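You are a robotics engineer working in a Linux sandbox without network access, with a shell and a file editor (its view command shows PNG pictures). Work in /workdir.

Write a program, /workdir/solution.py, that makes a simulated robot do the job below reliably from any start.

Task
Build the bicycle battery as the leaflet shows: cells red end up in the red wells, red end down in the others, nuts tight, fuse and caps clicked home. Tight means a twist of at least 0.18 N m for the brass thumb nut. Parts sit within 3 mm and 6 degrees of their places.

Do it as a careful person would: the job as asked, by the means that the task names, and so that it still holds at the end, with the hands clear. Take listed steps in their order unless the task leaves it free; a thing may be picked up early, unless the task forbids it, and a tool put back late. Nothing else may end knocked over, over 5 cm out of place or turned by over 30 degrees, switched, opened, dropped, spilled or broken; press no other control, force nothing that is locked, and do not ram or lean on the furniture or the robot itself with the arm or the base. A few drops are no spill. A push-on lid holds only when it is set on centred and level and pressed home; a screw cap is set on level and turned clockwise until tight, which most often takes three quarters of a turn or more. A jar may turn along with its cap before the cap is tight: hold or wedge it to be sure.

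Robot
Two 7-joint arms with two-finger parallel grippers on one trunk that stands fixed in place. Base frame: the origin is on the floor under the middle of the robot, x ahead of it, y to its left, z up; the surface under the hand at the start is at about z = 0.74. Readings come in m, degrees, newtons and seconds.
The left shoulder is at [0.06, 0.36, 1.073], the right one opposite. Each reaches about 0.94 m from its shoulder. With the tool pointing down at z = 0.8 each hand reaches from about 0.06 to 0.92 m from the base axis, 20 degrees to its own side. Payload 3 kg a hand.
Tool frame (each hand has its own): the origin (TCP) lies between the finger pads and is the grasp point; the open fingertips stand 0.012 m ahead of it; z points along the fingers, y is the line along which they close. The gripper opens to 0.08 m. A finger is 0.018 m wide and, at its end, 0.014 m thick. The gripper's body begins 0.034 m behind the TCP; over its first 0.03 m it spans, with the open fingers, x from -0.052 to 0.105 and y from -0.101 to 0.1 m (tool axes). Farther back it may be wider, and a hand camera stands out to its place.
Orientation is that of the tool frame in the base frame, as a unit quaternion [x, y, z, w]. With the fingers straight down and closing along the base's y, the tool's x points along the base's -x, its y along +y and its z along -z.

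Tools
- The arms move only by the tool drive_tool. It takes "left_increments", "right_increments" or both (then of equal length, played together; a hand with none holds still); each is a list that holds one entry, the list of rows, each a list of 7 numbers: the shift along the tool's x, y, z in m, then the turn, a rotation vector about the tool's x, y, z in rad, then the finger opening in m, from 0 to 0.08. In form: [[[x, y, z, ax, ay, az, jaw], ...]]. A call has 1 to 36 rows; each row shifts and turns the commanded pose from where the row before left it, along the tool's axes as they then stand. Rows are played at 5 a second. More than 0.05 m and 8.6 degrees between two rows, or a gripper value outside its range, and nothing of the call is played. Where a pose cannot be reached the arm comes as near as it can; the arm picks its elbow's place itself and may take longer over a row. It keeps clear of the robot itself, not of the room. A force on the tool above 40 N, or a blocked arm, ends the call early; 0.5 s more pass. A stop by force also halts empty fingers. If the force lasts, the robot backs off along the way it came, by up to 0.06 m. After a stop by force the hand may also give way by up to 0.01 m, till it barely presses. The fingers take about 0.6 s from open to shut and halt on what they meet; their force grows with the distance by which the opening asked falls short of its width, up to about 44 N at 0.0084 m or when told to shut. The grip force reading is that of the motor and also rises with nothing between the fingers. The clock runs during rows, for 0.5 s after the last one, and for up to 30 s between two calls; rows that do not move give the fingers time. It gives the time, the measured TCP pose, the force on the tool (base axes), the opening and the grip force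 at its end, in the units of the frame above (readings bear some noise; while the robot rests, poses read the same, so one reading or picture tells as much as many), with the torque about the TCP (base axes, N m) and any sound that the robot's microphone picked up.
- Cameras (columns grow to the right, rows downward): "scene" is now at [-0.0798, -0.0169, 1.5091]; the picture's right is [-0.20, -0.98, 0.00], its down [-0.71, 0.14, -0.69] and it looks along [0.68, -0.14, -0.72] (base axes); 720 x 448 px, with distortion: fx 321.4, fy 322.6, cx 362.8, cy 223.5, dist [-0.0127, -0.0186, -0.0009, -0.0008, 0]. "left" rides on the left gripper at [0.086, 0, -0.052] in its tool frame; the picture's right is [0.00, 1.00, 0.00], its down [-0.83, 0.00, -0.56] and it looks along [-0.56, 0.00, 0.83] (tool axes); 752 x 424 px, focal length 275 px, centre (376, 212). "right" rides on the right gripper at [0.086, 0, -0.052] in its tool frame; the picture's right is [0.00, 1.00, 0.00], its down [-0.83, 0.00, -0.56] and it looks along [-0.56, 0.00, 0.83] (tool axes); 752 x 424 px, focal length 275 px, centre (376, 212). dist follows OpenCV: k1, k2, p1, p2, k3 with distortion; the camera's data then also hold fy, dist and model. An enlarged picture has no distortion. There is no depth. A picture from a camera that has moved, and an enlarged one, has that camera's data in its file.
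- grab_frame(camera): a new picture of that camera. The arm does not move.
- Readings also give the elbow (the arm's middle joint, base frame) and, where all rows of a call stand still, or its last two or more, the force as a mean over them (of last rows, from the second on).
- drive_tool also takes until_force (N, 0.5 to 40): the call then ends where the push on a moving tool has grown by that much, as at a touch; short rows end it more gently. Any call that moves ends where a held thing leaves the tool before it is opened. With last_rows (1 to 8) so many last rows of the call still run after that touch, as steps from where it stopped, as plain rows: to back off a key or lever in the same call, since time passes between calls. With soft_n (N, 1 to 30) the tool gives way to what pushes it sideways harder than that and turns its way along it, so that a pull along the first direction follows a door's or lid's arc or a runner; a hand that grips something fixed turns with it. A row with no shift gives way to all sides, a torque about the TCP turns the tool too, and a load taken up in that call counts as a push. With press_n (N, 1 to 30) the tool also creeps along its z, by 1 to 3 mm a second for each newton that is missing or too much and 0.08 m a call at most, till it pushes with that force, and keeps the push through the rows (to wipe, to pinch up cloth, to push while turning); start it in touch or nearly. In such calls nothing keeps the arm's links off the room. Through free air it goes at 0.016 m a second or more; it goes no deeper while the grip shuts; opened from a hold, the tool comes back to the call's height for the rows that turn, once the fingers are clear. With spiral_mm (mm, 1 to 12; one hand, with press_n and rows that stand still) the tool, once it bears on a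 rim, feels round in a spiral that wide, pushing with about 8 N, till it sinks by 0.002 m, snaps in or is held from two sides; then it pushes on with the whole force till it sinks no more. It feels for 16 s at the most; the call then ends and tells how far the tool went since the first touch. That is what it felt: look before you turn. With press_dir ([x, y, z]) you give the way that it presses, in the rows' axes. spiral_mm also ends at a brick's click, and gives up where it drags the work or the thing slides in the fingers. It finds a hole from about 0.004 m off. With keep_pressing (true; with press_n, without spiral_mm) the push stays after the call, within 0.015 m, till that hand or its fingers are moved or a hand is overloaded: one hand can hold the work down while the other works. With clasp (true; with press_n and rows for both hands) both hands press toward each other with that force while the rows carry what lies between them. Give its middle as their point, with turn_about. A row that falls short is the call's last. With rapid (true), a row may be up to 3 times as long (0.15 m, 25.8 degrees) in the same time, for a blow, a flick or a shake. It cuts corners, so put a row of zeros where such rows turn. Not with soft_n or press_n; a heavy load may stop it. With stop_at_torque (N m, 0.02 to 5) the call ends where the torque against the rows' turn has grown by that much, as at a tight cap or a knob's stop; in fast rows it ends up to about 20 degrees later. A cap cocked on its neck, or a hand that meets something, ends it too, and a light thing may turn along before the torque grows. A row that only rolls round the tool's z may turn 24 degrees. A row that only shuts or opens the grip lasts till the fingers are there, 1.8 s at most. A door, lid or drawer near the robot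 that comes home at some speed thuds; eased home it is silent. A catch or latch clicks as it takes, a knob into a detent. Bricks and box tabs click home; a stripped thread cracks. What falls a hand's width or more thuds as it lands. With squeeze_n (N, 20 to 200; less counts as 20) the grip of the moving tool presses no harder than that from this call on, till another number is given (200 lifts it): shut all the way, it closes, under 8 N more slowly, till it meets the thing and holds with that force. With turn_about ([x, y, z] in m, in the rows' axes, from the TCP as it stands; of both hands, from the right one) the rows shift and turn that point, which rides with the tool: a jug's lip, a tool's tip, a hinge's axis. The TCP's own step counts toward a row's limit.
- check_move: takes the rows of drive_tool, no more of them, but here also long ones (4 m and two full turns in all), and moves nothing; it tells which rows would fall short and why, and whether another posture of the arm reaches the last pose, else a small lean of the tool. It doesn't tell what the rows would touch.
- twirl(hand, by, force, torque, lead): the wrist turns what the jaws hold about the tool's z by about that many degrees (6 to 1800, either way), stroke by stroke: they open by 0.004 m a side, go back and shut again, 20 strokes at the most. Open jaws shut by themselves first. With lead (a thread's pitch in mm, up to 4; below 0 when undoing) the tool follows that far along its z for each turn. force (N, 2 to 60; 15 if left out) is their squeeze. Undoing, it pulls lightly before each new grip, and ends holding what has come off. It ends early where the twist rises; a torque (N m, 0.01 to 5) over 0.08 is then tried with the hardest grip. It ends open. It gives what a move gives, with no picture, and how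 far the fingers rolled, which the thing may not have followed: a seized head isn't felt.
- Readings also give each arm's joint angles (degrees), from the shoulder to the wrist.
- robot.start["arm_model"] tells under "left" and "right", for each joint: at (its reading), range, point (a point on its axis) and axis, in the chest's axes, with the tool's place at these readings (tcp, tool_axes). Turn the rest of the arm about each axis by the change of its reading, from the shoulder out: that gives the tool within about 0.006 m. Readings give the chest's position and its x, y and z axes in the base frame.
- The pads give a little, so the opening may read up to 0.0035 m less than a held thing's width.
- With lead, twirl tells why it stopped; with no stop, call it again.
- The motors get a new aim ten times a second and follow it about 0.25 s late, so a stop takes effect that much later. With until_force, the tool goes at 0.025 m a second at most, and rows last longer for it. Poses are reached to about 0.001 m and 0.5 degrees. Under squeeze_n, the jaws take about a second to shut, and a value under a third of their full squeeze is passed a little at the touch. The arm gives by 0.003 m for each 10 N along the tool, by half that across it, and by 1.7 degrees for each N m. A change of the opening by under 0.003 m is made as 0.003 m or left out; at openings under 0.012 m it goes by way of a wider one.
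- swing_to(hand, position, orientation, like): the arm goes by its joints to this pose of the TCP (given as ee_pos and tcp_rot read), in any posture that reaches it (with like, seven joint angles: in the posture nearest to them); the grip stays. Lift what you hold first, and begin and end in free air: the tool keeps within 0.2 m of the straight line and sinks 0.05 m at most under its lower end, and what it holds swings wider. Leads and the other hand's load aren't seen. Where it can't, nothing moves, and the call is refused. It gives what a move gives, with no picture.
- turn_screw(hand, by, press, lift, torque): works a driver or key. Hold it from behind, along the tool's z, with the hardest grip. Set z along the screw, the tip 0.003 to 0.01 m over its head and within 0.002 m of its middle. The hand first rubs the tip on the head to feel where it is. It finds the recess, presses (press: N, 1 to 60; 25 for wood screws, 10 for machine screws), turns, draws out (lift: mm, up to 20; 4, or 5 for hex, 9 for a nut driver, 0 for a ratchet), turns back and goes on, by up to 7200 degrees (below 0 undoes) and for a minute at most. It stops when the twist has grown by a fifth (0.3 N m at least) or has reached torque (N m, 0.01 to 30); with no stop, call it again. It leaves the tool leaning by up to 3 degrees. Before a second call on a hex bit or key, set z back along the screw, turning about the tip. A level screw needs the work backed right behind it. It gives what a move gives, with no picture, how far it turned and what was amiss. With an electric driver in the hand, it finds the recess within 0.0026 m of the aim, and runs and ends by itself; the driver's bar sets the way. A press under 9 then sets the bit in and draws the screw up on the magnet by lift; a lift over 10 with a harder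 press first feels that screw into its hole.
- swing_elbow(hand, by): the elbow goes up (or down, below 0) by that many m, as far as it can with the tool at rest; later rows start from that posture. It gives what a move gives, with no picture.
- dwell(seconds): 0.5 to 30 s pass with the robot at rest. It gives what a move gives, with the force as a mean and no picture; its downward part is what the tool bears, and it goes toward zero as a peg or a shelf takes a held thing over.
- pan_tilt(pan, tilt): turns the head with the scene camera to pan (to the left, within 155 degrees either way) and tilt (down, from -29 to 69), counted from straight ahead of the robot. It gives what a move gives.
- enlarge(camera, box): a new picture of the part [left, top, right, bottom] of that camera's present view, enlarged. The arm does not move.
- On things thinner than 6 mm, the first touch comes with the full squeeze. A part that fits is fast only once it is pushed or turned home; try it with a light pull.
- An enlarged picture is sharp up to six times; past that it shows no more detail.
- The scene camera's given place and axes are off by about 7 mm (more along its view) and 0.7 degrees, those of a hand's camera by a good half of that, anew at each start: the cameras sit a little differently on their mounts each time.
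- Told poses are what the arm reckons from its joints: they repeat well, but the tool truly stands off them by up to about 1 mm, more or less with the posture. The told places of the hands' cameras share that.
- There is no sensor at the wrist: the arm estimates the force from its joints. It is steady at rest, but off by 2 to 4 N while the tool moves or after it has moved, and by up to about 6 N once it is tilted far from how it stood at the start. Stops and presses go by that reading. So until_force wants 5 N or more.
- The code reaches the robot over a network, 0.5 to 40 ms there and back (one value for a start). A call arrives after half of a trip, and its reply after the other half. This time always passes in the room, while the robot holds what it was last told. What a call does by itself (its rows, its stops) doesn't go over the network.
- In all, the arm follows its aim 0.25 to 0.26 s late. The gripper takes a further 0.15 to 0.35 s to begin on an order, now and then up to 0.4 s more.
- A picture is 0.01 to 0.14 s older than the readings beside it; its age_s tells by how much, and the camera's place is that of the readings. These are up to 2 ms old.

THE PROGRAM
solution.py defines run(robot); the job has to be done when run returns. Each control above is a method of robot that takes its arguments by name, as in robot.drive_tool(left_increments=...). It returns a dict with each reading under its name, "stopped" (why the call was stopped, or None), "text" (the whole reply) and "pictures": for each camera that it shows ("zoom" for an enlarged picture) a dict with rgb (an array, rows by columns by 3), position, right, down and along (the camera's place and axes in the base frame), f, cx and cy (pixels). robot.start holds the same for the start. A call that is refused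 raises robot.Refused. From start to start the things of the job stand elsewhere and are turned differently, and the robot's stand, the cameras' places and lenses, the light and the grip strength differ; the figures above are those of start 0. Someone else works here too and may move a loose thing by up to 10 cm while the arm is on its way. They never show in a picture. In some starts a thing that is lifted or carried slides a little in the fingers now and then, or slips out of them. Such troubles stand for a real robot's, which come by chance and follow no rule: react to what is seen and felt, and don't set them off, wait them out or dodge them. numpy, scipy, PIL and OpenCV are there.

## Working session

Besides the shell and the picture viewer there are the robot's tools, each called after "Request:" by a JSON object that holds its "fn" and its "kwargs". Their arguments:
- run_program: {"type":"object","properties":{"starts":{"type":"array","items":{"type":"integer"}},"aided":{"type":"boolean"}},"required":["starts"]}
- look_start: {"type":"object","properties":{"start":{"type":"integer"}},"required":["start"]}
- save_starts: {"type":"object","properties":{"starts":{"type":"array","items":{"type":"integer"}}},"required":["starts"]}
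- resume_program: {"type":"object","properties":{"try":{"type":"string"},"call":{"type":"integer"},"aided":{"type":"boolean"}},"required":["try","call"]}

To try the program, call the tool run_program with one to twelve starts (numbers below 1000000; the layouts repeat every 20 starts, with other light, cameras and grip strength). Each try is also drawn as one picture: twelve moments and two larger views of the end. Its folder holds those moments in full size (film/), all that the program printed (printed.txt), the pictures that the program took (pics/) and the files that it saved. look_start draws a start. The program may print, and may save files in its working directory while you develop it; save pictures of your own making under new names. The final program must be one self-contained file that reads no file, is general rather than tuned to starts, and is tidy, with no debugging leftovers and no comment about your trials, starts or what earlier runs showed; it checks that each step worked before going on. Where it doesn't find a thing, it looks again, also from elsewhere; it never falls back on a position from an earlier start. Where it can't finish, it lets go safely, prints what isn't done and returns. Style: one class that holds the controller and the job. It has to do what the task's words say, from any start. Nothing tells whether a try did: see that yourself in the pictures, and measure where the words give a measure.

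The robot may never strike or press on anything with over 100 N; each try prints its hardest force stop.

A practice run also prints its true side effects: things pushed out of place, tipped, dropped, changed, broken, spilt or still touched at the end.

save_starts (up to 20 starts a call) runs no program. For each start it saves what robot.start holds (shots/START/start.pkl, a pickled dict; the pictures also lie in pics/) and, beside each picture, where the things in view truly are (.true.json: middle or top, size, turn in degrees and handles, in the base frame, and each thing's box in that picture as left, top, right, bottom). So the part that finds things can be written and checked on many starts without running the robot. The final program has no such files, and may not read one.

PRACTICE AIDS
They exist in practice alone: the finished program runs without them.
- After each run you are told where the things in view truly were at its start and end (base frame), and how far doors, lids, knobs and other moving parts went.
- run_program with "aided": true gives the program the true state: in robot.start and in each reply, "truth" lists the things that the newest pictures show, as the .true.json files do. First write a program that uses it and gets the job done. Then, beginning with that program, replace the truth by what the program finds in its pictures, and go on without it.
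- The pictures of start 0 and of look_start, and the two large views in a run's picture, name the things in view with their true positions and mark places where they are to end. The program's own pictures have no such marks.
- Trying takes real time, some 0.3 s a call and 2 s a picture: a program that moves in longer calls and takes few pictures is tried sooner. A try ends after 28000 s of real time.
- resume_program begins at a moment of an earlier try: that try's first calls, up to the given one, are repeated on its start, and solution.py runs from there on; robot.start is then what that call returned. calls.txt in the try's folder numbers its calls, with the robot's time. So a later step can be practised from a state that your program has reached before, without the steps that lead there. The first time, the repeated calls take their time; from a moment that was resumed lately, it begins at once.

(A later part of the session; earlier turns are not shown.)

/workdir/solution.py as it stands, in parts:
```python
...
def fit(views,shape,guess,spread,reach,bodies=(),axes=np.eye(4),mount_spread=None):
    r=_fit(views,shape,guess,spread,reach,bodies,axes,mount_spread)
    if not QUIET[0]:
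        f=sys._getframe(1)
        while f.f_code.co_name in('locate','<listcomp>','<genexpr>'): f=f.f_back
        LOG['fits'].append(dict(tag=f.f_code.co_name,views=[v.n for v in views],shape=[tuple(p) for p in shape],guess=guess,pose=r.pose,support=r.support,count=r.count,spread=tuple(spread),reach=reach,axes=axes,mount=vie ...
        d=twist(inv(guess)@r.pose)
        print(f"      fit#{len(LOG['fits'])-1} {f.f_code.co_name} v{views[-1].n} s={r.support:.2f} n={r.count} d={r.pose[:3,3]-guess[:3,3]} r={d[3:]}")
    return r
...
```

```bash
cd /workdir; sed -i "s/in('locate','<listcomp>','<genexpr>')/in('locate','best_of','<listcomp>','<genexpr>')/" dev/log.py; for s in 64 65; do dev/br 022_start$s | cut -c1-520; done; dev/br 022_start67 | head -24 | cut -c1-420;  dev/br 022_start69 | head -30 | cut -c1-520
```

```text
== /workdir/runs/022_start64/printed.txt
[11s c16] identify 13s missing {} base (array([634.45, -73.53]), -134.5)
     C0:90(8.6) C1:91(0.0) C2:87(0.0) C3:92(0.0) C4:96(0.0) C5:90(0.0) C6:91(0.0) SWING C7:91(1.0) C8:91(0.0) C9:88(0.0) C10:95(0.0) C11:91(0.0) C12:89(0.0) C13:92(0.0)
[60s c39] identify 9s missing {} base (array([639.62, -80.16]), -134.7)
[60s c39] calibrated {'left': array([ 83.7 ,  -1.81, -55.11,  -0.3 ,  -0.34,   0.17]), 'right': array([ 86.05,  -0.7 , -50.1 ,  -0.2 ,   0.28,   0.18])}
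[101s c60] DONE spacer 1  T14:97(1.1) T15:98(0.5) <l sl0> G16:96(0.2) <in 22.3> M17:98(0.0) L18:95(1.4) L19:95(0.0) L20:92(0.4) L21:92(0.0) B22:90(1.5) B23:12(1.4)
[130s c80] DONE spacer 2  T24:100(2.1) T25:98(0.8) <l sl0> G26:99(0.4) <in 22.4> M27:95(0.0) L28:86(0.2) L29:88(0.1) L30:86(0.3) L31:90(0.1) B32:95(1.7) B33:14(0.7)
[173s c104] DONE holder 3  T34:93(2.5) T35:94(0.3) STOP[lower z=762.8] <r sl10> G36:98(0.8) <in 0.0> SWING M37:94(0.0) L38:89(1.0) L39:88(0.1) STOP[push_in z=824.1] B40:90(0.6) B41:24(1.4)
[205s c124] DONE board 4  T42:100(1.3) T43:99(0.2) <r sl0> G44:93(0.1) <in 0.0> M45:94(0.1) L46:86(0.3) L47:89(0.3) STOP[push_in z=839.5] B48:99(0.8) B49:32(0.2)
[218s c138] identify 5s missing {} base (array([637.1 , -81.22]), -134.6)
     T50:94(1.9) T51:93(0.1) <r sl0> G52:97(0.5)
[240s c146] SET DOWN fuse
[309s c179] DONE fuse 5  SWING T53:94(1.1) T54:84(1.3) <l sl45> G55:97(0.3) <in 3.5> M56:86(0.0) L57:90(1.5) L58:94(0.1) L59:83(0.6) L60:82(0.5) STOP[push_in z=847.8] M61:85(0.0) B62:79(1.5) B63:79(1.8) L64:82(0.7) L65:83(0.2) ['heard: snap'] STOP[press z=858.9] B66:80(0.2) B67:79(3.0)
[352s c202] DONE cover 6  SWING T68:93(1.3) T69:91(0.2) <r sl0> G70:91(0.1) <in 0.0> M71:92(0.0) L72:90(1.0) L73:86(0.1) SWING B74:92(0.2) B75:28(0.3)
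PART DONE 
[352s c202] END real 443s cpu 44s
== /workdir/runs/022_start65/printed.txt
[10s c16] identify 14s missing {'fuse': 1} base (array([665.72, -94.27]), -174.9)
     SWING C0:90(1.8) C1:90(0.0) C2:88(0.0) C3:88(0.0) C4:88(0.0) C5:91(0.0) C6:95(0.0) C7:90(0.2) C8:90(0.0) C9:88(0.0) C10:87(0.0) C11:90(0.0) C12:92(0.0) C13:91(0.0)
[59s c39] identify 10s missing {'fuse': 1} base (array([666.97, -95.74]), -175.0)
[59s c39] calibrated {'left': array([ 89.93,  -0.27, -49.48,  -0.1 ,  -0.05,   0.19]), 'right': array([ 87.3 ,  -2.57, -52.01,  -0.42,  -0.19,   0.06])}
[102s c60] DONE spacer 1  T14:99(0.7) T15:98(0.3) <l sl0> G16:98(0.7) <in 21.5> M17:95(0.0) L18:94(0.7) L19:94(0.1) L20:95(0.2) L21:95(0.0) B22:97(0.6) B23:13(1.9)
[133s c80] DONE spacer 2  T24:99(1.0) T25:99(0.7) <l sl20> G26:99(0.3) <in 22.3> M27:84(0.1) L28:94(0.2) L29:94(0.0) L30:94(0.1) L31:94(0.0) B32:95(0.8) B33:15(1.4)
[167s c101] DONE holder 3  T34:87(1.6) T35:92(0.2) <l sl19> G36:95(0.5) <in 0.7> M37:93(0.1) L38:94(0.4) L39:93(0.1) B40:85(0.8) B41:22(1.4)
[204s c123] DONE board 4  T42:94(1.6) T43:96(0.1) <r sl0> G44:94(0.4) <in 0.0> M45:98(0.1) L46:87(1.5) L47:100(0.1) STOP[push_in z=843.8] B48:100(0.4) B49:16(0.8)
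     SWING
[220s c139] identify 5s missing {} base (array([666.99, -95.6 ]), -175.6)
     T50:86(2.2) T51:97(0.3) T52:87(1.9) STOP[lower z=770.2]
fuse: something is in the way
     SWING
[263s c163] identify 5s missing {} base (array([666.88, -95.61]), -175.6)
[332s c209] DONE fuse 5  T53:85(1.3) T54:71(0.2) T55:55(1.0) STOP[lower z=769.9] <r sl21> G56:40(1.2) <in 0.0> M57:73(0.8) M58:100(1.9) L59:74(0.5) L60:99(0.2) L61:80(0.3) L62:96(0.3) STOP[push_in z=853.3] M63:94(0.1) STOP[push_in z=852.7] M64:92(0.0) STOP[push_in z=852.0] M65:94(0.0) B66:76(2.8) B67:76(0.4) SWING L68:80(0.5) L69:90(0.1) STOP[press z=862.1] B70:93(3.0) B71:91(0.6) L72:79(0.1) L73:92(0.1) ['heard: snap'] STOP[press z=859.3] B74:98(1.4) B75:76(2.4)
[364s c227] DONE cover 6  T76:94(0.8) T77:89(0.2) <r sl0> G78:85(0.2) <in 0.0> M79:82(0.0) L80:83(0.3) L81:96(0.2) STOP[push_in z=848.8] B82:90(0.8) B83:36(0.8)
PART DONE 
[364s c227] END real 492s cpu 46s
== /workdir/runs/022_start67/printed.txt
[11s c16] identify 13s missing {} base (array([531.88,  -2.47]), -172.9)
     SWING C0:66(4.2) C1:66(0.4) C2:89(0.0) C3:89(0.0) C4:88(0.0) C5:38(0.0) C6:34(0.0) C7:87(1.9) C8:87(0.0) C9:85(0.0) C10:86(0.0) C11:86(0.0) C12:92(0.0) C13:88(0.0)
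[59s c39] identify 10s missing {} base (array([531.36,  -5.49]), -172.1)
[59s c39] calibrated {'left': array([ 83.89,  -1.69, -53.75,  -0.19,  -0.25,   0.17]), 'right': array([ 86.52,  -4.15, -52.6 ,  -0.12,   0.44,  -0.86])}
[101s c60] DONE spacer 1  T14:99(1.1) T15:98(0.5) <l sl0> G16:99(0.2) <in 21.8> M17:92(0.0) L18:91(4.4) L19:92(0.1) L20:94(0.3) L21:94(0.0) B22:93(1.4) B23:17(1.7)
     T24:21(1.8)
spacer: it is not where it was seen
     SWING
[126s c79] identify 9s missing {} base (array([534.66,  -8.32]), -173.1)
     T25:22(5.2)
spacer: it is not where it was seen
[152s c95] identify 9s missing {} base (array([530.38,  -4.73]), -172.1)
     T26:24(4.8)
spacer: it is not where it was seen
[178s c111] identify 9s missing {'spacer': 1} base (array([530.91,  -4.5 ]), -172.0)
[195s c124] identify 19s missing {'spacer': 1} base (array([531.08,  -7.89]), -171.9)
     SWING
[226s c139] identify 24s missing {} base (array([531.08,  -7.89]), -171.9)
     T27:11(2.5)
spacer: it is not where it was seen
[266s c155] identify 8s missing {} base (array([534.73,  -7.42]), -173.1)
spacer: no hand can take it
[287s c169] identify 9s missing {'spacer': 1} base (array([531.17,  -4.34]), -171.9)
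== /workdir/runs/022_start69/printed.txt
[11s c16] identify 13s missing {} base (array([632.18, -66.98]), 87.3)
     SWING C0:89(3.5) C1:89(0.0) C2:86(0.0) C3:90(0.0) C4:89(0.0) C5:88(0.0) C6:91(0.0) C7:88(0.3) C8:88(0.0) C9:87(0.0) C10:93(0.0) C11:89(0.0) C12:88(0.0) C13:85(0.0)
[60s c39] identify 12s missing {'base': 1} base (array([634.08, -63.23]), 87.2)
[60s c39] calibrated {'left': array([ 83.48,   0.92, -47.56,  -0.25,   0.08,   0.07]), 'right': array([ 87.46,   1.86, -57.61,  -0.6 ,  -0.39,  -0.14])}
[104s c60] DONE spacer 1  T14:99(1.2) T15:97(1.3) <l sl0> G16:97(0.5) <in 21.6> M17:100(0.1) L18:93(0.3) L19:93(0.0) L20:91(0.2) L21:91(0.0) B22:99(1.0) B23:28(2.1)
[134s c81] DONE spacer 2  T24:100(1.0) T25:99(0.6) <l sl0> G26:94(0.2) <in 21.0> M27:95(0.2) L28:90(0.2) L29:90(0.0) L30:92(0.2) L31:92(0.0) B32:100(0.7) B33:7(2.1)
[167s c103] DONE holder 3  T34:87(1.8) T35:89(0.4) <l sl8> G36:91(0.6) <in 0.0> M37:93(0.1) L38:93(0.5) L39:91(0.1) STOP[push_in z=821.0] B40:92(0.7) B41:29(1.8)
     T42:98(0.6) T43:96(0.1) <r sl27> G44:92(0.2) <in 0.0> STOP[travel z=909.7]
board: it slipped out of the fingers
[203s c127] identify 10s missing {} base (array([634.1 , -64.24]), 87.4)
     L45:86(1.2) L46:92(0.4) B47:59(3.8) B48:31(1.3) B49:58(4.0) B50:42(1.5) L51:78(0.2) L52:94(0.5) B53:25(0.9) B54:27(1.2)
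board: it is not on its seat
[244s c150] identify 9s missing {} base (array([634.75, -63.11]), 87.5)
     L55:87(1.7) L56:90(0.4) B57:56(3.6) B58:26(1.2) B59:56(3.7) B60:30(0.6) L61:81(0.5) L62:87(0.5) B63:26(1.2) B64:25(1.5)
board: it is not on its seat
[284s c173] identify 9s missing {} base (array([635.  , -63.98]), 87.5)
     SWING L65:76(2.0) L66:68(0.3) B67:62(3.7) B68:34(1.5) B69:60(3.5) B70:46(1.1) L71:79(0.4) L72:92(0.3) B73:24(0.8) B74:23(1.7)
board: it is not on its seat
[327s c198] identify 10s missing {} base (array([634.04, -62.99]), 87.5)
     L75:83(1.3) L76:82(0.5) B77:59(3.4) B78:18(0.2) B79:55(3.4) B80:49(1.4)
board: it is not on its seat
[356s c216] identify 9s missing {} base (array([633.79, -64.37]), 87.5)
     L81:83(1.1) L82:76(0.4) B83:48(3.2) B84:23(2.0)
board: no hand can take it
[384s c233] identify 8s missing {} base (array([633.37, -63.83]), 87.5)
board: no hand can take it
     SWING
[408s c249] identify 8s missing {} base (array([634.25, -62.98]), 87.4)
board: no hand can take it
```

```bash
cd /workdir && ls && wc -l src/*.py dev/*.py && cat mk && cat src/a_geometry.py src/b_view.py
```

```text
__pycache__
dev
mk
pics
runs
shots
solution.py
src
start0
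v
   168 src/a_geometry.py
   129 src/b_view.py
   218 src/c_parts.py
   181 src/c_survey.py
    80 src/d_arm.py
   658 src/e_job.py
    10 dev/ann.py
    37 dev/col.py
    14 dev/crops.py
    54 dev/dry.py
    19 dev/e1.py
    16 dev/e2.py
    32 dev/e3.py
    24 dev/e4.py
    18 dev/e5.py
     9 dev/ed.py
    22 dev/fa.py
    20 dev/fd.py
    64 dev/geo.py
    25 dev/lg.py
    44 dev/lib0.py
    86 dev/log.py
    16 dev/m_base.py
    39 dev/m_parts.py
    12 dev/mont.py
    13 dev/mos.py
    11 dev/paint.py
    12 dev/part.py
    58 dev/rd.py
    27 dev/shapefit.py
     4 dev/show.py
    33 dev/stats.py
    21 dev/sv.py
    19 dev/why.py
    65 dev/x0.py
    36 dev/x1.py
    23 dev/x2.py
    32 dev/x3.py
    38 dev/x4.py
    28 dev/x5.py
    39 dev/x6.py
  2454 total
#!/bin/bash
cd /workdir; cat src/*.py "$@" > solution.py; python3 -m py_compile solution.py
"""Builds the bicycle battery as the leaflet shows it.

Lengths are in mm and angles in degrees. A pose is a 4 x 4 matrix. A part's frame lies in the
middle of its underside, with z up and x along its length.
"""
import math
from collections import Counter, namedtuple
from contextlib import suppress
from itertools import islice, product

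import cv2
import numpy as np
from scipy.linalg import block_diag
from scipy.spatial.transform import Rotation

# ---------------------------------------------------------------------------------------- poses


def pose(shift=(0, 0, 0), turn=(0, 0, 0)):
    """The pose with this shift and this rotation vector."""
    result = np.eye(4)
    result[:3, :3] = cv2.Rodrigues(np.radians(np.array(turn, float)))[0]
    result[:3, 3] = shift
    return result


def at(x=0.0, y=0.0, z=0.0, yaw=0.0):
    return pose((x, y, z), (0, 0, yaw))


def downward(yaw=0.0, lean=0.0):
    """The tool pointing down; a positive lean raises the camera's side."""
    return at(yaw=yaw) @ pose(turn=(0, 180 + lean, 0))


def inv(frame):
    return np.linalg.inv(frame)


def carry(frame, points):
    return np.asarray(points, float) @ frame[:3, :3].T + frame[:3, 3]


def twist(frame):
    """Shift and rotation vector of a pose, as six numbers."""
    return np.r_[frame[:3, 3], Rotation.from_matrix(frame[:3, :3]).as_rotvec(degrees=True)]


def yaw_of(frame):
    return math.degrees(math.atan2(-frame[0, 1], frame[1, 1]))


def tilt_of(frame):
    return math.degrees(math.acos(np.clip(frame[2, 2], -1, 1)))


def slant_of(tool):
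    """How far a tool leans from pointing straight down."""
    return 180 - tilt_of(tool)


def raised(frame, by):
    return at(z=by) @ frame


def wrap(angle, period=360.0):
    return (angle + period / 2) % period - period / 2


def norm(vector):
    return float(np.linalg.norm(vector))


# --------------------------------------------------------------------------------------- shapes

Prism = namedtuple("Prism", "round x y half_x half_y low high")


def box(length, width, low, high, x=0.0, y=0.0):
    """An upright block; with no height, a rectangle drawn on a face."""
    return Prism(False, x, y, length / 2, width / 2, low, high)


def rod(radius, low, high, x=0.0, y=0.0):
    """An upright cylinder; with no height, a circle drawn on a face."""
    return Prism(True, x, y, radius, radius, low, high)


def ring(radius, z, count=8):
    angles = np.linspace(0, 2 * math.pi, count, endpoint=False)
    return [(radius * math.cos(a), radius * math.sin(a), z) for a in angles]


def grid(xs, ys, zs):
    return list(product(xs, ys, zs))


def border(x, y, z):
    """Points along the sides of a rectangle with these half sizes."""
    return grid(np.linspace(-x, x, 7)[1:-1], (-y, y), [z]) + grid((-x, x), np.linspace(-y, y, 5)[1:-1], [z])


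def placed(shape, frame):
    """A shape that stands upright and unturned at this place."""
    x, y, z = frame[:3, 3]
    return [p._replace(x=p.x + x, y=p.y + y, low=p.low + z, high=p.high + z) for p in shape]


def outline(shape, eye, gap):
    """Points on the edges of a shape, about a gap apart, each with the edge's direction."""
    edges = []

    def line(a, b):
        a, b = np.array(a, float), np.array(b, float)
        count = max(2, round(norm(b - a) / gap))
        share = (np.arange(count)[:, None] + 0.5) / count
        edges.append(np.c_[a + share * (b - a), np.tile((b - a) / norm(b - a), (count, 1))])

    for p in shape:
        if p.round:
            angle = np.linspace(0, 2 * math.pi, max(12, round(7 * p.half_x / gap)), endpoint=False)
            cos, sin, zero = np.cos(angle), np.sin(angle), 0 * angle
            for z in {p.low, p.high}:
                edges.append(np.c_[p.x + p.half_x * cos, p.y + p.half_x * sin, z + zero, -sin, cos, zero])
            away = math.hypot(eye[0] - p.x, eye[1] - p.y)
            facing = math.atan2(eye[1] - p.y, eye[0] - p.x)
            sides = [facing + s * math.acos(p.half_x / away) for s in (-1, 1) if away > p.half_x]
            corners = [(p.x + p.half_x * math.cos(a), p.y + p.half_x * math.sin(a)) for a in sides]
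        else:
            corners = [(p.x + a * p.half_x, p.y + b * p.half_y) for a, b in ((1, 1), (-1, 1), (-1, -1), (1, -1))]
            for z in {p.low, p.high}:
                for i in range(4):
                    line((*corners[i - 1], z), (*corners[i], z))
        if p.high > p.low:
            for corner in corners:
                line((*corner, p.low), (*corner, p.high))
    edges = np.vstack(edges)
    return edges[:, :3], edges[:, 3:]


def corners(frame, shape):
    """The corners of the blocks that enclose a shape's prisms."""
    return carry(frame, [(p.x + a * p.half_x, p.y + b * p.half_y, z)
                         for p in shape for a in (-1, 1) for b in (-1, 1) for z in (p.low, p.high)])


def cut(frame, shape, starts, ends, skin=0.0):
    """For straight lines, the share of the way at which each last leaves a shape; 0 if it misses."""
    starts = carry(inv(frame), starts)
    ray = carry(inv(frame), ends) - starts + 1e-9
    result = np.zeros(len(starts))
    for p in shape:
        if p.high - p.low <= 2 * skin:
            continue
        start = starts - (p.x, p.y, (p.low + p.high) / 2)
        half = np.array([p.half_x, p.half_y, (p.high - p.low) / 2]) - skin
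        a, b = (-half - start) / ray, (half - start) / ray
        enter, leave = np.maximum(np.minimum(a, b).max(1), 0), np.minimum(np.maximum(a, b).min(1), 1)
        if p.round:
            square = (ray[:, :2] ** 2).sum(1)
            middle = -(start[:, :2] * ray[:, :2]).sum(1) / square
            reach = middle ** 2 - ((start[:, :2] ** 2).sum(1) - half[0] ** 2) / square
            reach = np.sqrt(np.maximum(reach, 0))
            enter, leave = np.maximum(enter, middle - reach), np.minimum(leave, middle + reach)
        result = np.maximum(result, np.where(enter < leave, leave, 0))
    return result


# ------------------------------------------------------------------------------------- pictures


def camera_pose(picture):
    frame = pose(1000 * np.array(picture["position"], float))
    frame[:3, :3] = Rotation.from_matrix(np.array([picture["right"], picture["down"], picture["along"]]).T).as_matrix()
    return frame


class View:
    """A picture of a hand's camera, with the hand's state. mount is the camera's pose in the tool frame."""

    def __init__(self, picture, hand, tcp, jaw, mount):
        self.rgb = np.asarray(picture["rgb"], np.float32)
        self.f = picture["f"]
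        self.centre = np.array([picture["cx"], picture["cy"]]) - 0.5
        self.hand, self.tcp, self.jaw, self.mount = hand, tcp, jaw, mount

    @property
    def camera(self):
        return self.tcp @ self.mount

    def project(self, points):
        local = carry(inv(self.camera), points)
        return self.f * local[..., :2] / np.maximum(local[..., 2:], 1.0) + self.centre

    def inside(self, pixels, border=4):
        return ((pixels > border) & (pixels < np.array(self.rgb.shape[1::-1]) - 1 - border)).all(-1)

    def sees(self, points, bodies):
        """Which points lie in the picture, hidden neither by the fingers nor by the bodies."""
        free = self.inside(self.project(points))
        for frame, shape in [(self.tcp, fingers(self.jaw, 1.5)), *bodies]:
            free[free] = cut(frame, shape, points[free], self.camera[:3, 3], 0.25) == 0
        return free

    def colour(self, points):
        """The hue, saturation and brightness that the picture shows at these points."""
        rgb = np.median(sample(self.rgb, self.project(points)[None]), 1, keepdims=True)
        return cv2.cvtColor(rgb / 255, cv2.COLOR_RGB2HSV)[0, 0]

    def edges(self, frame, shape, bodies):
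        """A shape's visible edge points (its own frame), their pixels and normals in the picture."""
        eye = carry(inv(frame), self.camera[:3, 3])
        points, along = outline(shape, eye, max(1.0, 9 * norm(eye) / self.f))
        free = self.sees(carry(frame, points), [(frame, shape), *bodies])
        points, along = points[free], along[free]
        pixels = self.project(carry(frame, points))
        along = self.project(carry(frame, points + 0.1 * along)) - pixels
        along /= np.linalg.norm(along, axis=1, keepdims=True) + 1e-9
        return points, pixels, np.c_[along[:, 1], -along[:, 0]]

    def step_near(self, pixels, normals, reach):
        """For each pixel, how far along its normal the nearest strong change of colour lies."""
        steps = np.arange(-reach - 2, reach + 2.01, 0.5)
        along = np.c_[-normals[:, 1], normals[:, 0]]
        grid = (pixels[:, None, None] + steps[None, :, None, None] * normals[:, None, None]
                + np.arange(-2, 3)[None, None, :, None] * along[:, None, None])
        colours = sample(np.sqrt(self.rgb + 8), grid.reshape(len(pixels), -1, 2))
        colours = colours.reshape(len(pixels), len(steps), 5, 3).mean(2)
        change = np.linalg.norm(colours[:, 4:] - colours[:, :-4], axis=2)
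        steps = steps[2:-2]
        peak = (change[:, 1:-1] >= change[:, :-2]) & (change[:, 1:-1] > change[:, 2:])
        merit = peak * np.sqrt(change[:, 1:-1]) * np.exp(-0.5 * (steps[1:-1] / reach) ** 2)
        best, rows = merit.argmax(1) + 1, np.arange(len(pixels))
        before, top, after = (change[rows, best + i] for i in (-1, 0, 1))
        offset = steps[best] + 0.25 * (before - after) / np.minimum(before - 2 * top + after, -1e-6)
        found = peak[rows, best - 1] & (top > 0.55)
        return np.where(found, offset, 0), found


def sample(image, pixels):
    pixels = pixels.astype(np.float32)
    return cv2.remap(image, pixels[..., 0], pixels[..., 1], cv2.INTER_LINEAR, borderMode=cv2.BORDER_REPLICATE)


Fit = namedtuple("Fit", "pose support count")


def best_of(fits):
    return max(fits, key=lambda one: one.support)


def fit(views, shape, guess, spread, reach, bodies=(), axes=np.eye(4), mount_spread=None):
    """Lays a shape's edges on those in the views.

    spread: how far the pose may be from the guess (along the x, y, z of axes, and about them).
    reach: how far edges are looked for at first. With mount_spread, the camera's mount is fitted too.
    Gives the pose, the share of the visible edge points that were met, and their number.
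    """
    frame, mount = guess, views[0].mount
    turn = axes[:3, :3].T @ guess[:3, :3]
    weight = block_diag(turn, turn, np.eye(6)) / np.r_[spread, mount_spread or [1e-6] * 6][:, None]
    weight = weight.T @ weight
    support, count = 0.0, 0
    for share in (1, 0.7, 0.45, 0.25, 0.1, 0, 0):
        slopes, offsets, scales, count = [], [], [], 0
        for view in views:
            points, pixels, normals = view.edges(frame, shape, bodies)
            if len(points) == 0:
                continue
            to_camera = inv(view.camera) @ frame
            local = carry(to_camera, points)
            span = max(3.0, round(max(share * reach, 0.6) * view.f / np.median(local[:, 2])))
            offset, found = view.step_near(pixels, normals, span)
            seen = np.c_[normals, -(normals * local[:, :2]).sum(1) / local[:, 2]] * view.f / local[:, 2:]
            own = seen @ to_camera[:3, :3]
            slope = np.c_[own, np.radians(np.cross(points, own)), -seen, -np.radians(np.cross(local, seen))]
            slopes.append(slope[found])
            offsets.append(offset[found])
            scales.append(np.full(found.sum(), span / 4))
            count += len(points)
        if count < 8:
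            return Fit(frame, 0.0, count)
        slope, offset, scale = np.vstack(slopes), np.concatenate(offsets), np.concatenate(scales)
        gone = np.r_[twist(inv(guess) @ frame), twist(inv(mount) @ views[0].mount)]
        step = np.zeros(12)
        for _ in range(5):
            trust = 0.25 / (scale ** 2 + (offset - slope @ step) ** 2)
            step = np.linalg.solve(slope.T @ (trust[:, None] * slope) + weight,
                                   slope.T @ (trust * offset) - weight @ gone)
        support = float((np.abs(offset - slope @ step) < 2 * scale).sum() / count)
        frame = frame @ pose(step[:3], step[3:6])
        if mount_spread:
            for view in views:
                view.mount = view.mount @ pose(step[6:9], step[9:])
    return Fit(frame, support, count)
```

```bash
cd /workdir && cat src/c_parts.py src/c_survey.py
```

```text
# ------------------------------------------------------------------------------------- the hand

HANDS = {"left": 1, "right": -1}
ENDS = (-1, 1)


def fingers(jaw, margin=0.0):
    """The two fingers in the tool frame."""
    return [box(width + 2 * margin, thick + 2 * margin, low, high + margin, y=side * (jaw + thick) / 2)
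            for side in ENDS for width, thick, low, high in ((18, 14, -8, 12), (21, 26, -40, -8))]


def hand_points(jaw):
    """Points on the fingers, the gripper's body, its camera and the wrist, with a little room."""
    points = [(x, side * (jaw / 2 + y), z) for side in ENDS for x in (-8, 0, 8)
              for y, z in ((0, 13), (6, 13), (12, 13), (14, 6), (0, 0), (17, -4), (22, -12), (26, -24))]
    points += grid(range(-24, 25, 8), np.linspace(-100, 100, 26), [-30])
    points += grid(range(-52, -30, 7), range(-48, 49, 8), [-41])
    points += grid(range(56, 106, 7), range(-24, 25, 8), [-43]) + grid([110], range(-24, 25, 8), (-55, -70))
    points += grid((-32, 32), np.linspace(-100, 100, 26), [-50]) + grid((-24, 0, 24), (-104, 104), (-50, -80))
    points += ring(62, -75, 32) + ring(65, -130, 24) + ring(130, -200, 32)
    return np.array(points, float)


# ------------------------------------------------------------------------------------- the parts

TABLE, TRAY_TOP, WOOD_TOP = 740.0, 745.5, 757.0
PITCH, STUD_X, POST_X, THREAD = 25.0, 74.0, 21.0, 1.25
WELLS = [(PITCH * (a - 2), PITCH * (b - 0.5), (a + b) % 2 == 0) for a in range(5) for b in range(2)]

SHAPE = {
    "leaflet": [box(431, 322, -2, 0, y=161)],
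    "base": [box(176, 59, 0, 7.8), box(169.3, 52.7, 7.8, 30)]
            + [rod(3.95, 30, 120.8, e * STUD_X) for e in ENDS] + [rod(3.05, 122, 122, e * STUD_X) for e in ENDS]
            + [rod(11.8 if red else 11.45, 30, 30, x, y) for x, y, red in WELLS],
    "red cell": [rod(10.5, 0.8, 68.4), rod(8.45, -0.1, -0.1), rod(5.3, 69.3, 69.3)],
    "blue cell": [rod(10.5, 1.6, 69.2), rod(5.3, 0.7, 0.7), rod(8.45, 70, 70)],
    "spacer": [rod(8, 0, 36), rod(4.5, 0, 0), rod(4.5, 36, 36)],
    "holder": [box(169.3, 52.6, 0, 12)] + [rod(5.2, 12, 12, e * STUD_X) for e in ENDS]
              + [rod(11.7, 12, 12, x, y) for x, y, _ in WELLS],
    "board": [box(166, 48, 0, 8), box(24, 10, 8, 16), box(16, 3.3, 16, 16)]
             + [rod(4.5, 8, 8, e * STUD_X) for e in ENDS]
             + [box(10.3, 7.4, 8.2, 8.2, PITCH * k, e * 16.5) for k in range(-2, 3) for e in ENDS],
    "fuse": [box(18.9, 5.2, 6.6, 19)] + [box(5.4, 0.8, 0, 6.6, e * 4.6) for e in ENDS],
    "cover": [box(176, 59.6, 0, 107)] + [rod(4.4, 107, 107, e * STUD_X) for e in ENDS]
             + [rod(r, low, high, e * POST_X) for e in ENDS
                for r, low, high in ((6.35, 107, 113), (5.6, 114, 114), (2.6, 114, 114))],
    "nut": [rod(12.1, 0.8, 11.3), rod(11.43, 12, 12), rod(4.24, 12, 12)],
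    "cap": [rod(9.8, 0, 13.2), rod(9, 14, 14)],
}

# The leaflet's steps: each part with its seat in the base's frame. A "red cell" is one that is to
# stand red end up, a "blue cell" one that is to stand red end down.
STEPS = ([("red cell", at(x, y, 8)) for x, y, red in WELLS if red]
         + [("blue cell", at(x, y, 8)) for x, y, red in WELLS if not red]
         + [("spacer", at(e * STUD_X, 0, 30)) for e in ENDS]
         + [("holder", at(z=66)), ("board", at(z=78)), ("fuse", at(z=87.4)), ("cover", at(z=8))]
         + [("nut", at(e * STUD_X, 0, 115)) for e in ENDS]
         + [("cap", at(e * POST_X, 0, 115)) for e in ENDS])
SITS_ON = {"fuse": "board", "cap": "cover"}

# How a part is handled. height: the grasp point over its underside; play: the room around it in
# the open jaws; slack: how much higher it may be taken; entry: how far over its seat it first
# meets the battery; drop: how far over its seat it may be let go; lean: how far the tool may lean
# at the seat; aside: how far it is held to the side so that the camera sees the battery; push: the
# force in N with which it is set on.
Handling = namedtuple("Handling", "height play squeeze slack entry drop lean aside push")
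HANDLING = {
    "red cell": Handling(69, 10, 30, 1, 22, 16.5, 25, 0, 7),
    "blue cell": Handling(69, 10, 30, 1, 22, 16.5, 25, 0, 7),
    "spacer": Handling(39, 12, 30, 1, 92, 45, 25, 0, 7),
    "holder": Handling(13.5, 10, 30, 5, 56, 8, 30, 115, 7),
    "board": Handling(21, 10, 30, 1, 44, 4, 25, 115, 7),
    "fuse": Handling(20, 12, 40, 2.5, 6.6, 5, 50, 0, 18),
    "cover": Handling(101, 18, 40, 1, 82, 1, 25, 170, 7),
    "nut": Handling(13.5, 12, 40, 1, 7, 6, 4, 0, 6),
    "cap": Handling(14, 12, 30, 1, 7, 1, 25, 0, 24),
}


def symmetries(kind):
    """The turns about its own z that leave a part as it is."""
    return [at(yaw=yaw) for yaw in range(0, 360, 15 if SHAPE[kind][0].round else 180)]


Grip = namedtuple("Grip", "tool width cost")


def grips(kind):
    """The ways to hold a part: the tool's pose in the part's frame, the jaws' width, a cost."""
    body, height = SHAPE[kind][kind == "board"], HANDLING[kind].height
    result = []
    if body.round or kind == "fuse":
        middle = (body.low + body.high) / 2
        for lean in (0, 20, -20, 45, -45, 90, -90, 135, -135):
            z = middle + (height - middle) * max(0, math.cos(math.radians(lean)))
            result.append(Grip(at(z=z) @ downward(90, lean), 2 * body.half_x, 1 + min(abs(lean), 30) / 5))
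    if kind == "fuse":
        for turn, lean, face in product((0, 22, -22, 68, -68, 90), (70, 90, 110), ENDS):
            tool = at(z=10) @ pose(turn=(0, turn, 0)) @ downward(90, face * lean)
            result.append(Grip(tool, 19 if turn in (0, 90) else 24, 8 if turn == 0 else 10 if turn == 90 else 14))
    if not body.round:
        shifts = {"holder": (0, 25, -25, 50, -50), "cover": (0, 45, -45)}.get(kind, [0])
        rolls = (0, 11, -11, 22, -22) if kind == "holder" else [0]
        for shift, lean, roll in product(shifts, (0, 12, -12, 24, -24), rolls):
            deeper = body.half_y * abs(math.sin(math.radians(roll))) - 8 * abs(math.sin(math.radians(lean)))
            tool = at(shift, 0, height - deeper) @ pose(turn=(roll, 0, 0)) @ downward(0, lean)
            result.append(Grip(tool, 2 * body.half_y, abs(shift) / 12 + abs(lean) / 5 + abs(roll) / 1.5))
            if kind == "board":
                result.append(Grip(at(z=1.5, yaw=90) @ tool, 2 * body.half_x, 3 + abs(lean) / 5))
    return result


# --------------------------------------------------------------------------- how the things look

# Ranges of hue, saturation and brightness, with the table's green brought to TABLE_COLOUR.
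TABLE_COLOUR = np.array([89, 112, 88])
COLOURS = {
    "table": (72, 175, 0.08, 0.48, 0.15, 0.8),
    "green": (110, 160, 0.42, 1, 0.12, 9),
    "dark": (-60, 300, 0, 1, 0, 0.28),
    "red": (-25, 14, 0.38, 1, 0.2, 9),
    "orange": (14, 42, 0.55, 1, 0.55, 9),
    "wood": (17, 40, 0.3, 0.7, 0.3, 9),
    "brass": (20, 85, 0.12, 1, 0.3, 9),
    "yellow": (42, 78, 0.2, 1, 0.5, 9),
    "blue": (175, 225, 0.22, 1, 0.15, 9),
    "white": (-60, 300, 0, 0.24, 0.62, 9),
    "grey": (-60, 300, 0, 0.22, 0.31, 0.85),
}

# A way in which a thing may be found: its pose over a point of the table, the turns to try, how
# uncertain that pose is, and the spots at which it shows colours (after "no": doesn't show them).
Look = namedtuple("Look", "kind rest yaws spread spots")
LEVEL, RACKED, ASKEW = (6, 6, 1, 0.1, 0.1, 6), (6, 6, 3, 0.1, 0.1, 6), (8, 8, 10, 12, 12, 4)
HALF_TURN, FULL_TURN = range(0, 180, 4), range(0, 360, 15)


def sideways(kind):
    """A part lying on its side over the origin."""
    body = SHAPE[kind][0]
    return at(z=body.half_y) @ pose(turn=(90, 0, 0)) @ at(z=-(body.low + body.high) / 2)


def red_end(z):
    return {"red": ring(8, z), "white grey dark": ring(2, z, 4), "no red": ring(16, z)}


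def blue_end(z):
    return {"blue": ring(9.7, z), "white grey": ring(5, z) + ring(1, z, 4), "no white": ring(14, z)}


def cell_side(red, blue):
    return {"red": grid((-5, 5), [0], [red]), "blue": grid((-5, 5), [0], blue),
            "no red blue": grid((-17, 17), [0], (8, 35, 62))}


LEAFLET = Look("leaflet", pose(turn=(57, 0, 0)), range(-130, -49, 2), (12, 12, 1, 1, 1, 2), {
    "white grey": grid(range(-200, 201, 50), (6, 45), [0]) + grid((-210, 210), (25, 65), [0]),
    "table dark": grid(range(-200, 201, 50), [-14], [0]) + grid((-226, 226), (10, 40, 70), [0]),
    "no table": grid(range(-175, 176, 50), (10, 30), [0])})

# What is found by one list of looks is taken out of the pictures before the next is tried.
LOOKS = [[
    Look("cover", at(), HALF_TURN, LEVEL, {
        "dark grey": border(82, 24, 107) + grid((-45, 0, 45), [0], [107]),
        "grey white red": [(x + e * POST_X, y, z) for e in ENDS for x, y, z in ring(4, 114, 4)],
        "dark": [(x + e * POST_X, y, z) for e in ENDS for x, y, z in ring(12, 107, 4)]}),
    Look("holder", at(z=12), HALF_TURN, ASKEW, {
        "orange wood": grid((-80, -68, 68, 80), (-18, -9, 9, 18), [12])
                       + grid((-37.5, -12.5, 12.5, 37.5), (-22, 0, 22), [12]),
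        "no orange": border(91, 33, 12),
        "no wood": [(x, y, 12) for x, y, _ in WELLS]}),
    Look("board", at(z=12), HALF_TURN, ASKEW, {
        "green": grid((-78, -63, 63, 78), (-18, -9, 9, 18), [8]) + grid((-37, -12, 12, 37), (-17, 17), [8]),
        "no green": border(90, 31, 8) + grid((-8, 0, 8), [0], [16])}),
], [
    Look("red cell", at(z=4), [0], RACKED, red_end(69.3)),
    Look("blue cell", at(z=4), [0], RACKED, blue_end(70)),
], [
    Look("spacer", at(), [0], LEVEL, {
        "white": ring(6.3, 36), "no white": ring(1, 36, 4), "no white wood": ring(12, 36)}),
    Look("nut", at(), [0], LEVEL, {
        "brass white": ring(8, 12), "dark table": ring(1, 12, 4), "table dark": ring(19, 12)}),
    Look("cap", at(), [0], LEVEL, {"red": ring(7, 14) + ring(2, 14, 4), "no red blue": ring(15, 14)}),
    Look("fuse", sideways("fuse"), FULL_TURN, LEVEL, {
        "yellow": grid((-6, 0, 6), [2.6], (9.5, 16)), "white grey": grid((-4.6, 4.6), [0], [3.5]),
        "no yellow wood": grid((-15, 15), [2.6], [13]) + grid((-5, 5), [2.6], (0, 24))}),
    Look("fuse", at(z=8.4), FULL_TURN[:12], (6, 6, 2, 3, 2, 10), {
        "yellow": grid((-7, -3.5, 0, 3.5, 7), [0], [19]), "wood": grid((-18, 18), (-12, 0, 12), [6.6]),
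        "no yellow": border(14, 10, 19), "no wood": ring(40, 6.6, 12), "no wood orange": ring(55, 6.6, 12)}),
], [
    Look("red cell", sideways("red cell"), FULL_TURN, LEVEL, cell_side(63, (8, 28, 48))),
    Look("blue cell", sideways("blue cell"), FULL_TURN, LEVEL, cell_side(7, (22, 42, 62))),
    Look("red cell", pose((0, 0, 70), (180, 0, 0)), [0], LEVEL, blue_end(0)),
    Look("blue cell", pose((0, 0, 70), (180, 0, 0)), [0], LEVEL, red_end(0.7)),
    Look("spacer", sideways("spacer"), FULL_TURN[:12], LEVEL, {
        "white": grid((-4, 4), [0], (4, 13, 23, 32)),
        "table dark": grid((-14, 14), [0], (6, 30)) + grid([0], [0], (-8, 44))}),
    Look("cap", sideways("cap"), FULL_TURN, LEVEL, {
        "red": grid((-7, 0, 7), [0], (3, 11)), "no red": grid((-14, 14), [0], [7]) + grid([0], [0], (-5, 19))}),
]]


def battery_look(built, last):
    """How the battery looks with these steps built; last is its pose when it was last seen."""
    tops = [(x, y, 78 if any(norm(seat[:2, 3] - (x, y)) < 1 for _, seat in built) else 30, red)
            for x, y, red in WELLS]
    spots = {"grey white blue" if built else "grey white": border(80, 24, 30) + grid((-68, 68), (-15, 15), [30]),
             "red": [(x, y + e * 7, z) for x, y, z, red in tops if red for e in ENDS],
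             "no red": [(x, y, z) for x, y, z, red in tops if not red]}
    for (kind, seat), look in product(built, LOOKS[0]):
        if kind == look.kind:
            spots = {colours: carry(seat, places) for colours, places in look.spots.items()}
    yaws = range(0, 360, 4) if last is None else yaw_of(last) + np.arange(-88, 89, 4)
    return Look("base", at(), yaws, LEVEL, spots)


# ------------------------------------------------------------------------------ finding the parts

CELL, MAP_CORNER, MAP_SIZE = 2.0, np.array([60.0, -760.0]), (540, 760)


def map_index(points):
    """The row and column of the table's map under each point."""
    index = np.round((points[..., :2] - MAP_CORNER) / CELL).astype(int)
    return tuple(np.moveaxis(np.clip(index, 0, np.array(MAP_SIZE) - 1), -1, 0))


class Thing:
    """A thing of the job, where it was last seen."""

    def __init__(self, kind, frame, spread=LEVEL, shape=None, quality=1.0):
        self.kind, self.pose, self.spread, self.quality = kind, frame, spread, quality
        self.shape = shape or SHAPE[kind]

    @property
    def middle(self):
        return corners(self.pose, self.shape[:1]).mean(0)

    @property
    def body(self):
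        return self.pose, self.shape

    def locate(self, views, bodies=(), reach=4.0, good=0.8):
        """Fits the thing near its pose; one that may lie askew is tried at several slants."""
        best = Fit(self.pose, 0.0, 0)
        for slant in [(0, 0), (20, 0), (-20, 0), (0, 9), (0, -9)] if self.spread is ASKEW else [(0, 0)]:
            if best.support < good:
                guess = self.pose @ pose(turn=(*slant, 0))
                best = best_of([best, fit(views, self.shape, guess, self.spread, reach, bodies)])
        return best


def has_its_colour(kind, frame, view):
    """Whether a fuse is yellower than wood, and a standing cell shows the end that it should."""
    if kind == "fuse":
        hue, saturation, _ = view.colour(carry(frame, grid(range(-6, 7, 3), [0], (12, 15, 17))))
        return hue + 20 * saturation > 50
    if "cell" in kind and not 30 < tilt_of(frame) < 150:
        upright = tilt_of(frame) < 90
        hue, saturation, _ = view.colour(carry(frame, ring(9.5, 69.5 if upright else 0.5, 24)))
        return (abs(wrap(hue)) < 35 and saturation > 0.12) == ((kind == "red cell") == upright)
    return True


class TopView:
    """The colours in a wide picture and its enlarged parts, laid out as a map of the table."""

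    def __init__(self, views):
        self.views, self.labels, self.layers = views, [], {}
        wide = views[0]
        some = wide.rgb[::4, ::4].reshape(-1, 3)
        green = some[some[:, 1] > np.maximum(some[:, 0], some[:, 2]) + 3]
        gain = TABLE_COLOUR / np.median(green, 0) if len(green) > 100 else 1.0
        for view in views:
            pixels = np.mgrid[4:view.rgb.shape[0]:8, 4:view.rgb.shape[1]:8][::-1].transpose(1, 2, 0)
            same = sample(wide.rgb, (pixels - view.centre) * wide.f / view.f + wide.centre)
            exposure = np.median(same) / max(np.median(sample(view.rgb, pixels)), 1)
            self.labels.append(self.label(view.rgb * np.float32(gain * exposure)))
        self.remove([(wide.tcp, fingers(wide.jaw))])
        green = cv2.morphologyEx(self.shows(TABLE, "table"), cv2.MORPH_OPEN, np.ones((7, 7)))
        patches = [p for p in cv2.findContours(green, cv2.RETR_EXTERNAL, cv2.CHAIN_APPROX_SIMPLE)[0]
                   if cv2.contourArea(p) > 1000]
        self.table = np.zeros(MAP_SIZE, np.uint8)
        if patches:
            cv2.fillConvexPoly(self.table, cv2.convexHull(np.vstack(patches)), 1)

    @staticmethod
    def label(rgb):
        """For each pixel a bit for each of the COLOURS that it has. Blue comes in thin rings and is widened."""
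        hsv = cv2.cvtColor(cv2.GaussianBlur(rgb, (3, 3), 0.7) / 255, cv2.COLOR_RGB2HSV)
        hsv[..., 0] = (hsv[..., 0] + 60) % 360 - 60
        labels = np.zeros(rgb.shape[:2], np.uint16)
        for bit, (name, limits) in enumerate(COLOURS.items()):
            shown = cv2.inRange(hsv, limits[::2], limits[1::2])
            if name not in ("table", "green", "dark"):
                shown[labels & 1 > 0] = 0
            if name == "blue":
                shown = cv2.dilate(shown, np.ones((3, 3)))
            labels[shown > 0] |= 1 << bit
        return labels

    def remove(self, bodies):
        """Takes bodies out of the map, so that nothing else is found in their place."""
        solids = [(frame, p) for frame, shape in bodies for p in shape if p.high > p.low]
        for (view, labels), (frame, p) in product(zip(self.views, self.labels), solids):
            wider = p._replace(half_x=p.half_x + 2, half_y=p.half_y + 2)
            pixels = view.project(carry(frame, outline([wider], np.zeros(3), 6)[0]))
            cv2.fillConvexPoly(labels, cv2.convexHull(np.clip(pixels, -9999, 9999).astype(np.int32)), 0)
        self.layers = {}

    def shows(self, z, colours):
        """The map of where things at this height have one of the colours."""
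        z = 2 * round(z / 2)
        if z not in self.layers:
            self.layers[z] = np.zeros(MAP_SIZE, np.uint16)
            plane = np.array([[0, CELL, MAP_CORNER[0]], [CELL, 0, MAP_CORNER[1]], [0, 0, z], [0, 0, 1]])
            for view, labels in zip(self.views, self.labels):
                lens = np.array([[view.f, 0, view.centre[0]], [0, view.f, view.centre[1]], [0, 0, 1]])
                cv2.warpPerspective(labels, lens @ inv(view.camera)[:3] @ plane, MAP_SIZE[::-1], self.layers[z],
                                    cv2.INTER_NEAREST | cv2.WARP_INVERSE_MAP, cv2.BORDER_TRANSPARENT)
        bits = sum(1 << bit for bit, name in enumerate(COLOURS) if name in colours.split())
        return (self.layers[z] & bits > 0).astype(np.uint8)

    def matches(self, look):
        """The poses in which the colours suit a look, the best first, each with its score."""
        groups = [(colours, carry(look.rest, spots)) for colours, spots in look.spots.items()]
        pad = int(max(np.linalg.norm(spots[:, :2], axis=1).max() for _, spots in groups) / CELL) + 2
        maps = [[np.pad(self.shows(TABLE + z, colours), pad) for z in spots[:, 2]] for colours, spots in groups]
        best, turns = np.zeros(MAP_SIZE, np.float32), np.zeros(MAP_SIZE, np.float32)
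        for yaw in look.yaws:
            score = np.float32(self.table)
            for (colours, spots), shown in zip(groups, maps):
                places = np.round(carry(at(yaw=yaw), spots)[:, :2] / CELL).astype(int) + pad
                share = np.float32(1 / len(spots)) * sum(
                    one[i:i + MAP_SIZE[0], j:j + MAP_SIZE[1]] for one, (i, j) in zip(shown, places))
                score *= 1 - share if colours.startswith("no") else share
            score = cv2.GaussianBlur(score, (3, 3), 0.5)
            turns[score > best] = yaw
            best = np.maximum(best, score)
        while best.max() > 0.2:
            i, j = np.unravel_index(best.argmax(), MAP_SIZE)
            yield float(best[i, j]), at(*(MAP_CORNER + CELL * np.array([i, j])), TABLE, turns[i, j]) @ look.rest
            cv2.circle(best, (int(j), int(i)), max(6, pad // 2), 0, -1)

    def find(self, look, most, shape=None):
        """Things that may be there in this look, rated by colours, edges and how steeply they are seen."""
        for score, guess in islice(self.matches(look), most + 3):
            thing = Thing(look.kind, guess, look.spread, shape)
            found = thing.locate(self.views[1:] or self.views, reach=0.7 * look.spread[0])
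            if found.count < 20 or not self.views[0].inside(self.views[0].project(thing.middle)):
                found = thing.locate(self.views[:1], reach=0.7 * look.spread[0])
            thing.pose = found.pose
            sight = self.views[0].camera[:3, 3] - thing.middle
            thing.quality = math.sqrt(score * sight[2] / norm(sight)) * found.support
            yield thing


def find_things(tops, looks, wanted, trust, shape=None):
    """The likeliest things of these looks, up to the wanted number of each kind."""
    seen = [thing for look in looks if wanted[look.kind] > 0 for top in tops
            for thing in top.find(look, wanted[look.kind], shape)]
    chosen = []
    for thing in sorted(seen, key=lambda t: -t.quality * trust(t)):
        if (thing.quality * trust(thing) > 0.42 and wanted[thing.kind] > 0
                and all(norm((t.middle - thing.middle)[:2]) > 18 for t in chosen)):
            chosen.append(thing)
            wanted[thing.kind] -= 1
    for top in tops:
        top.remove([thing.body for thing in chosen])
    return chosen


class Terrain:
    """How high things stand over each place of the table."""

    def __init__(self, bodies, wood, lowest_wood):
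        self.height, self.widened = np.full(MAP_SIZE, TABLE, np.float32), {}
        self.wood, self.lowest_wood = wood, lowest_wood
        for frame, shape in bodies:
            rows, columns = map_index(corners(frame, shape))
            cells = np.mgrid[rows.min():rows.max() + 1, columns.min():columns.max() + 1].reshape(2, -1)
            feet = np.c_[MAP_CORNER + CELL * cells.T, np.full(cells.shape[1], TABLE)]
            tops = TABLE + 400 * cut(frame, shape, feet, feet + (0, 0, 400))
            self.height[tuple(cells)] = np.maximum(self.height[tuple(cells)], tops)

    def lift(self, frames, points, margin):
        """For each frame, how far it must rise for its points to be over all that is within the margin."""
        if margin not in self.widened:
            size = 2 * round(margin / CELL) + 1
            disc = cv2.getStructuringElement(cv2.MORPH_ELLIPSE, (size, size))
            wood = np.float32(self.wood * (WOOD_TOP if margin > 2 else self.lowest_wood))
            self.widened[margin] = cv2.dilate(np.maximum(self.height, wood), disc)
        frames = np.array(frames)
        points = points @ frames[:, :3, :3].transpose(0, 2, 1) + frames[:, None, :3, 3]
        return np.maximum((self.widened[margin][map_index(points)] - points[..., 2]).max(1), 0)
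```

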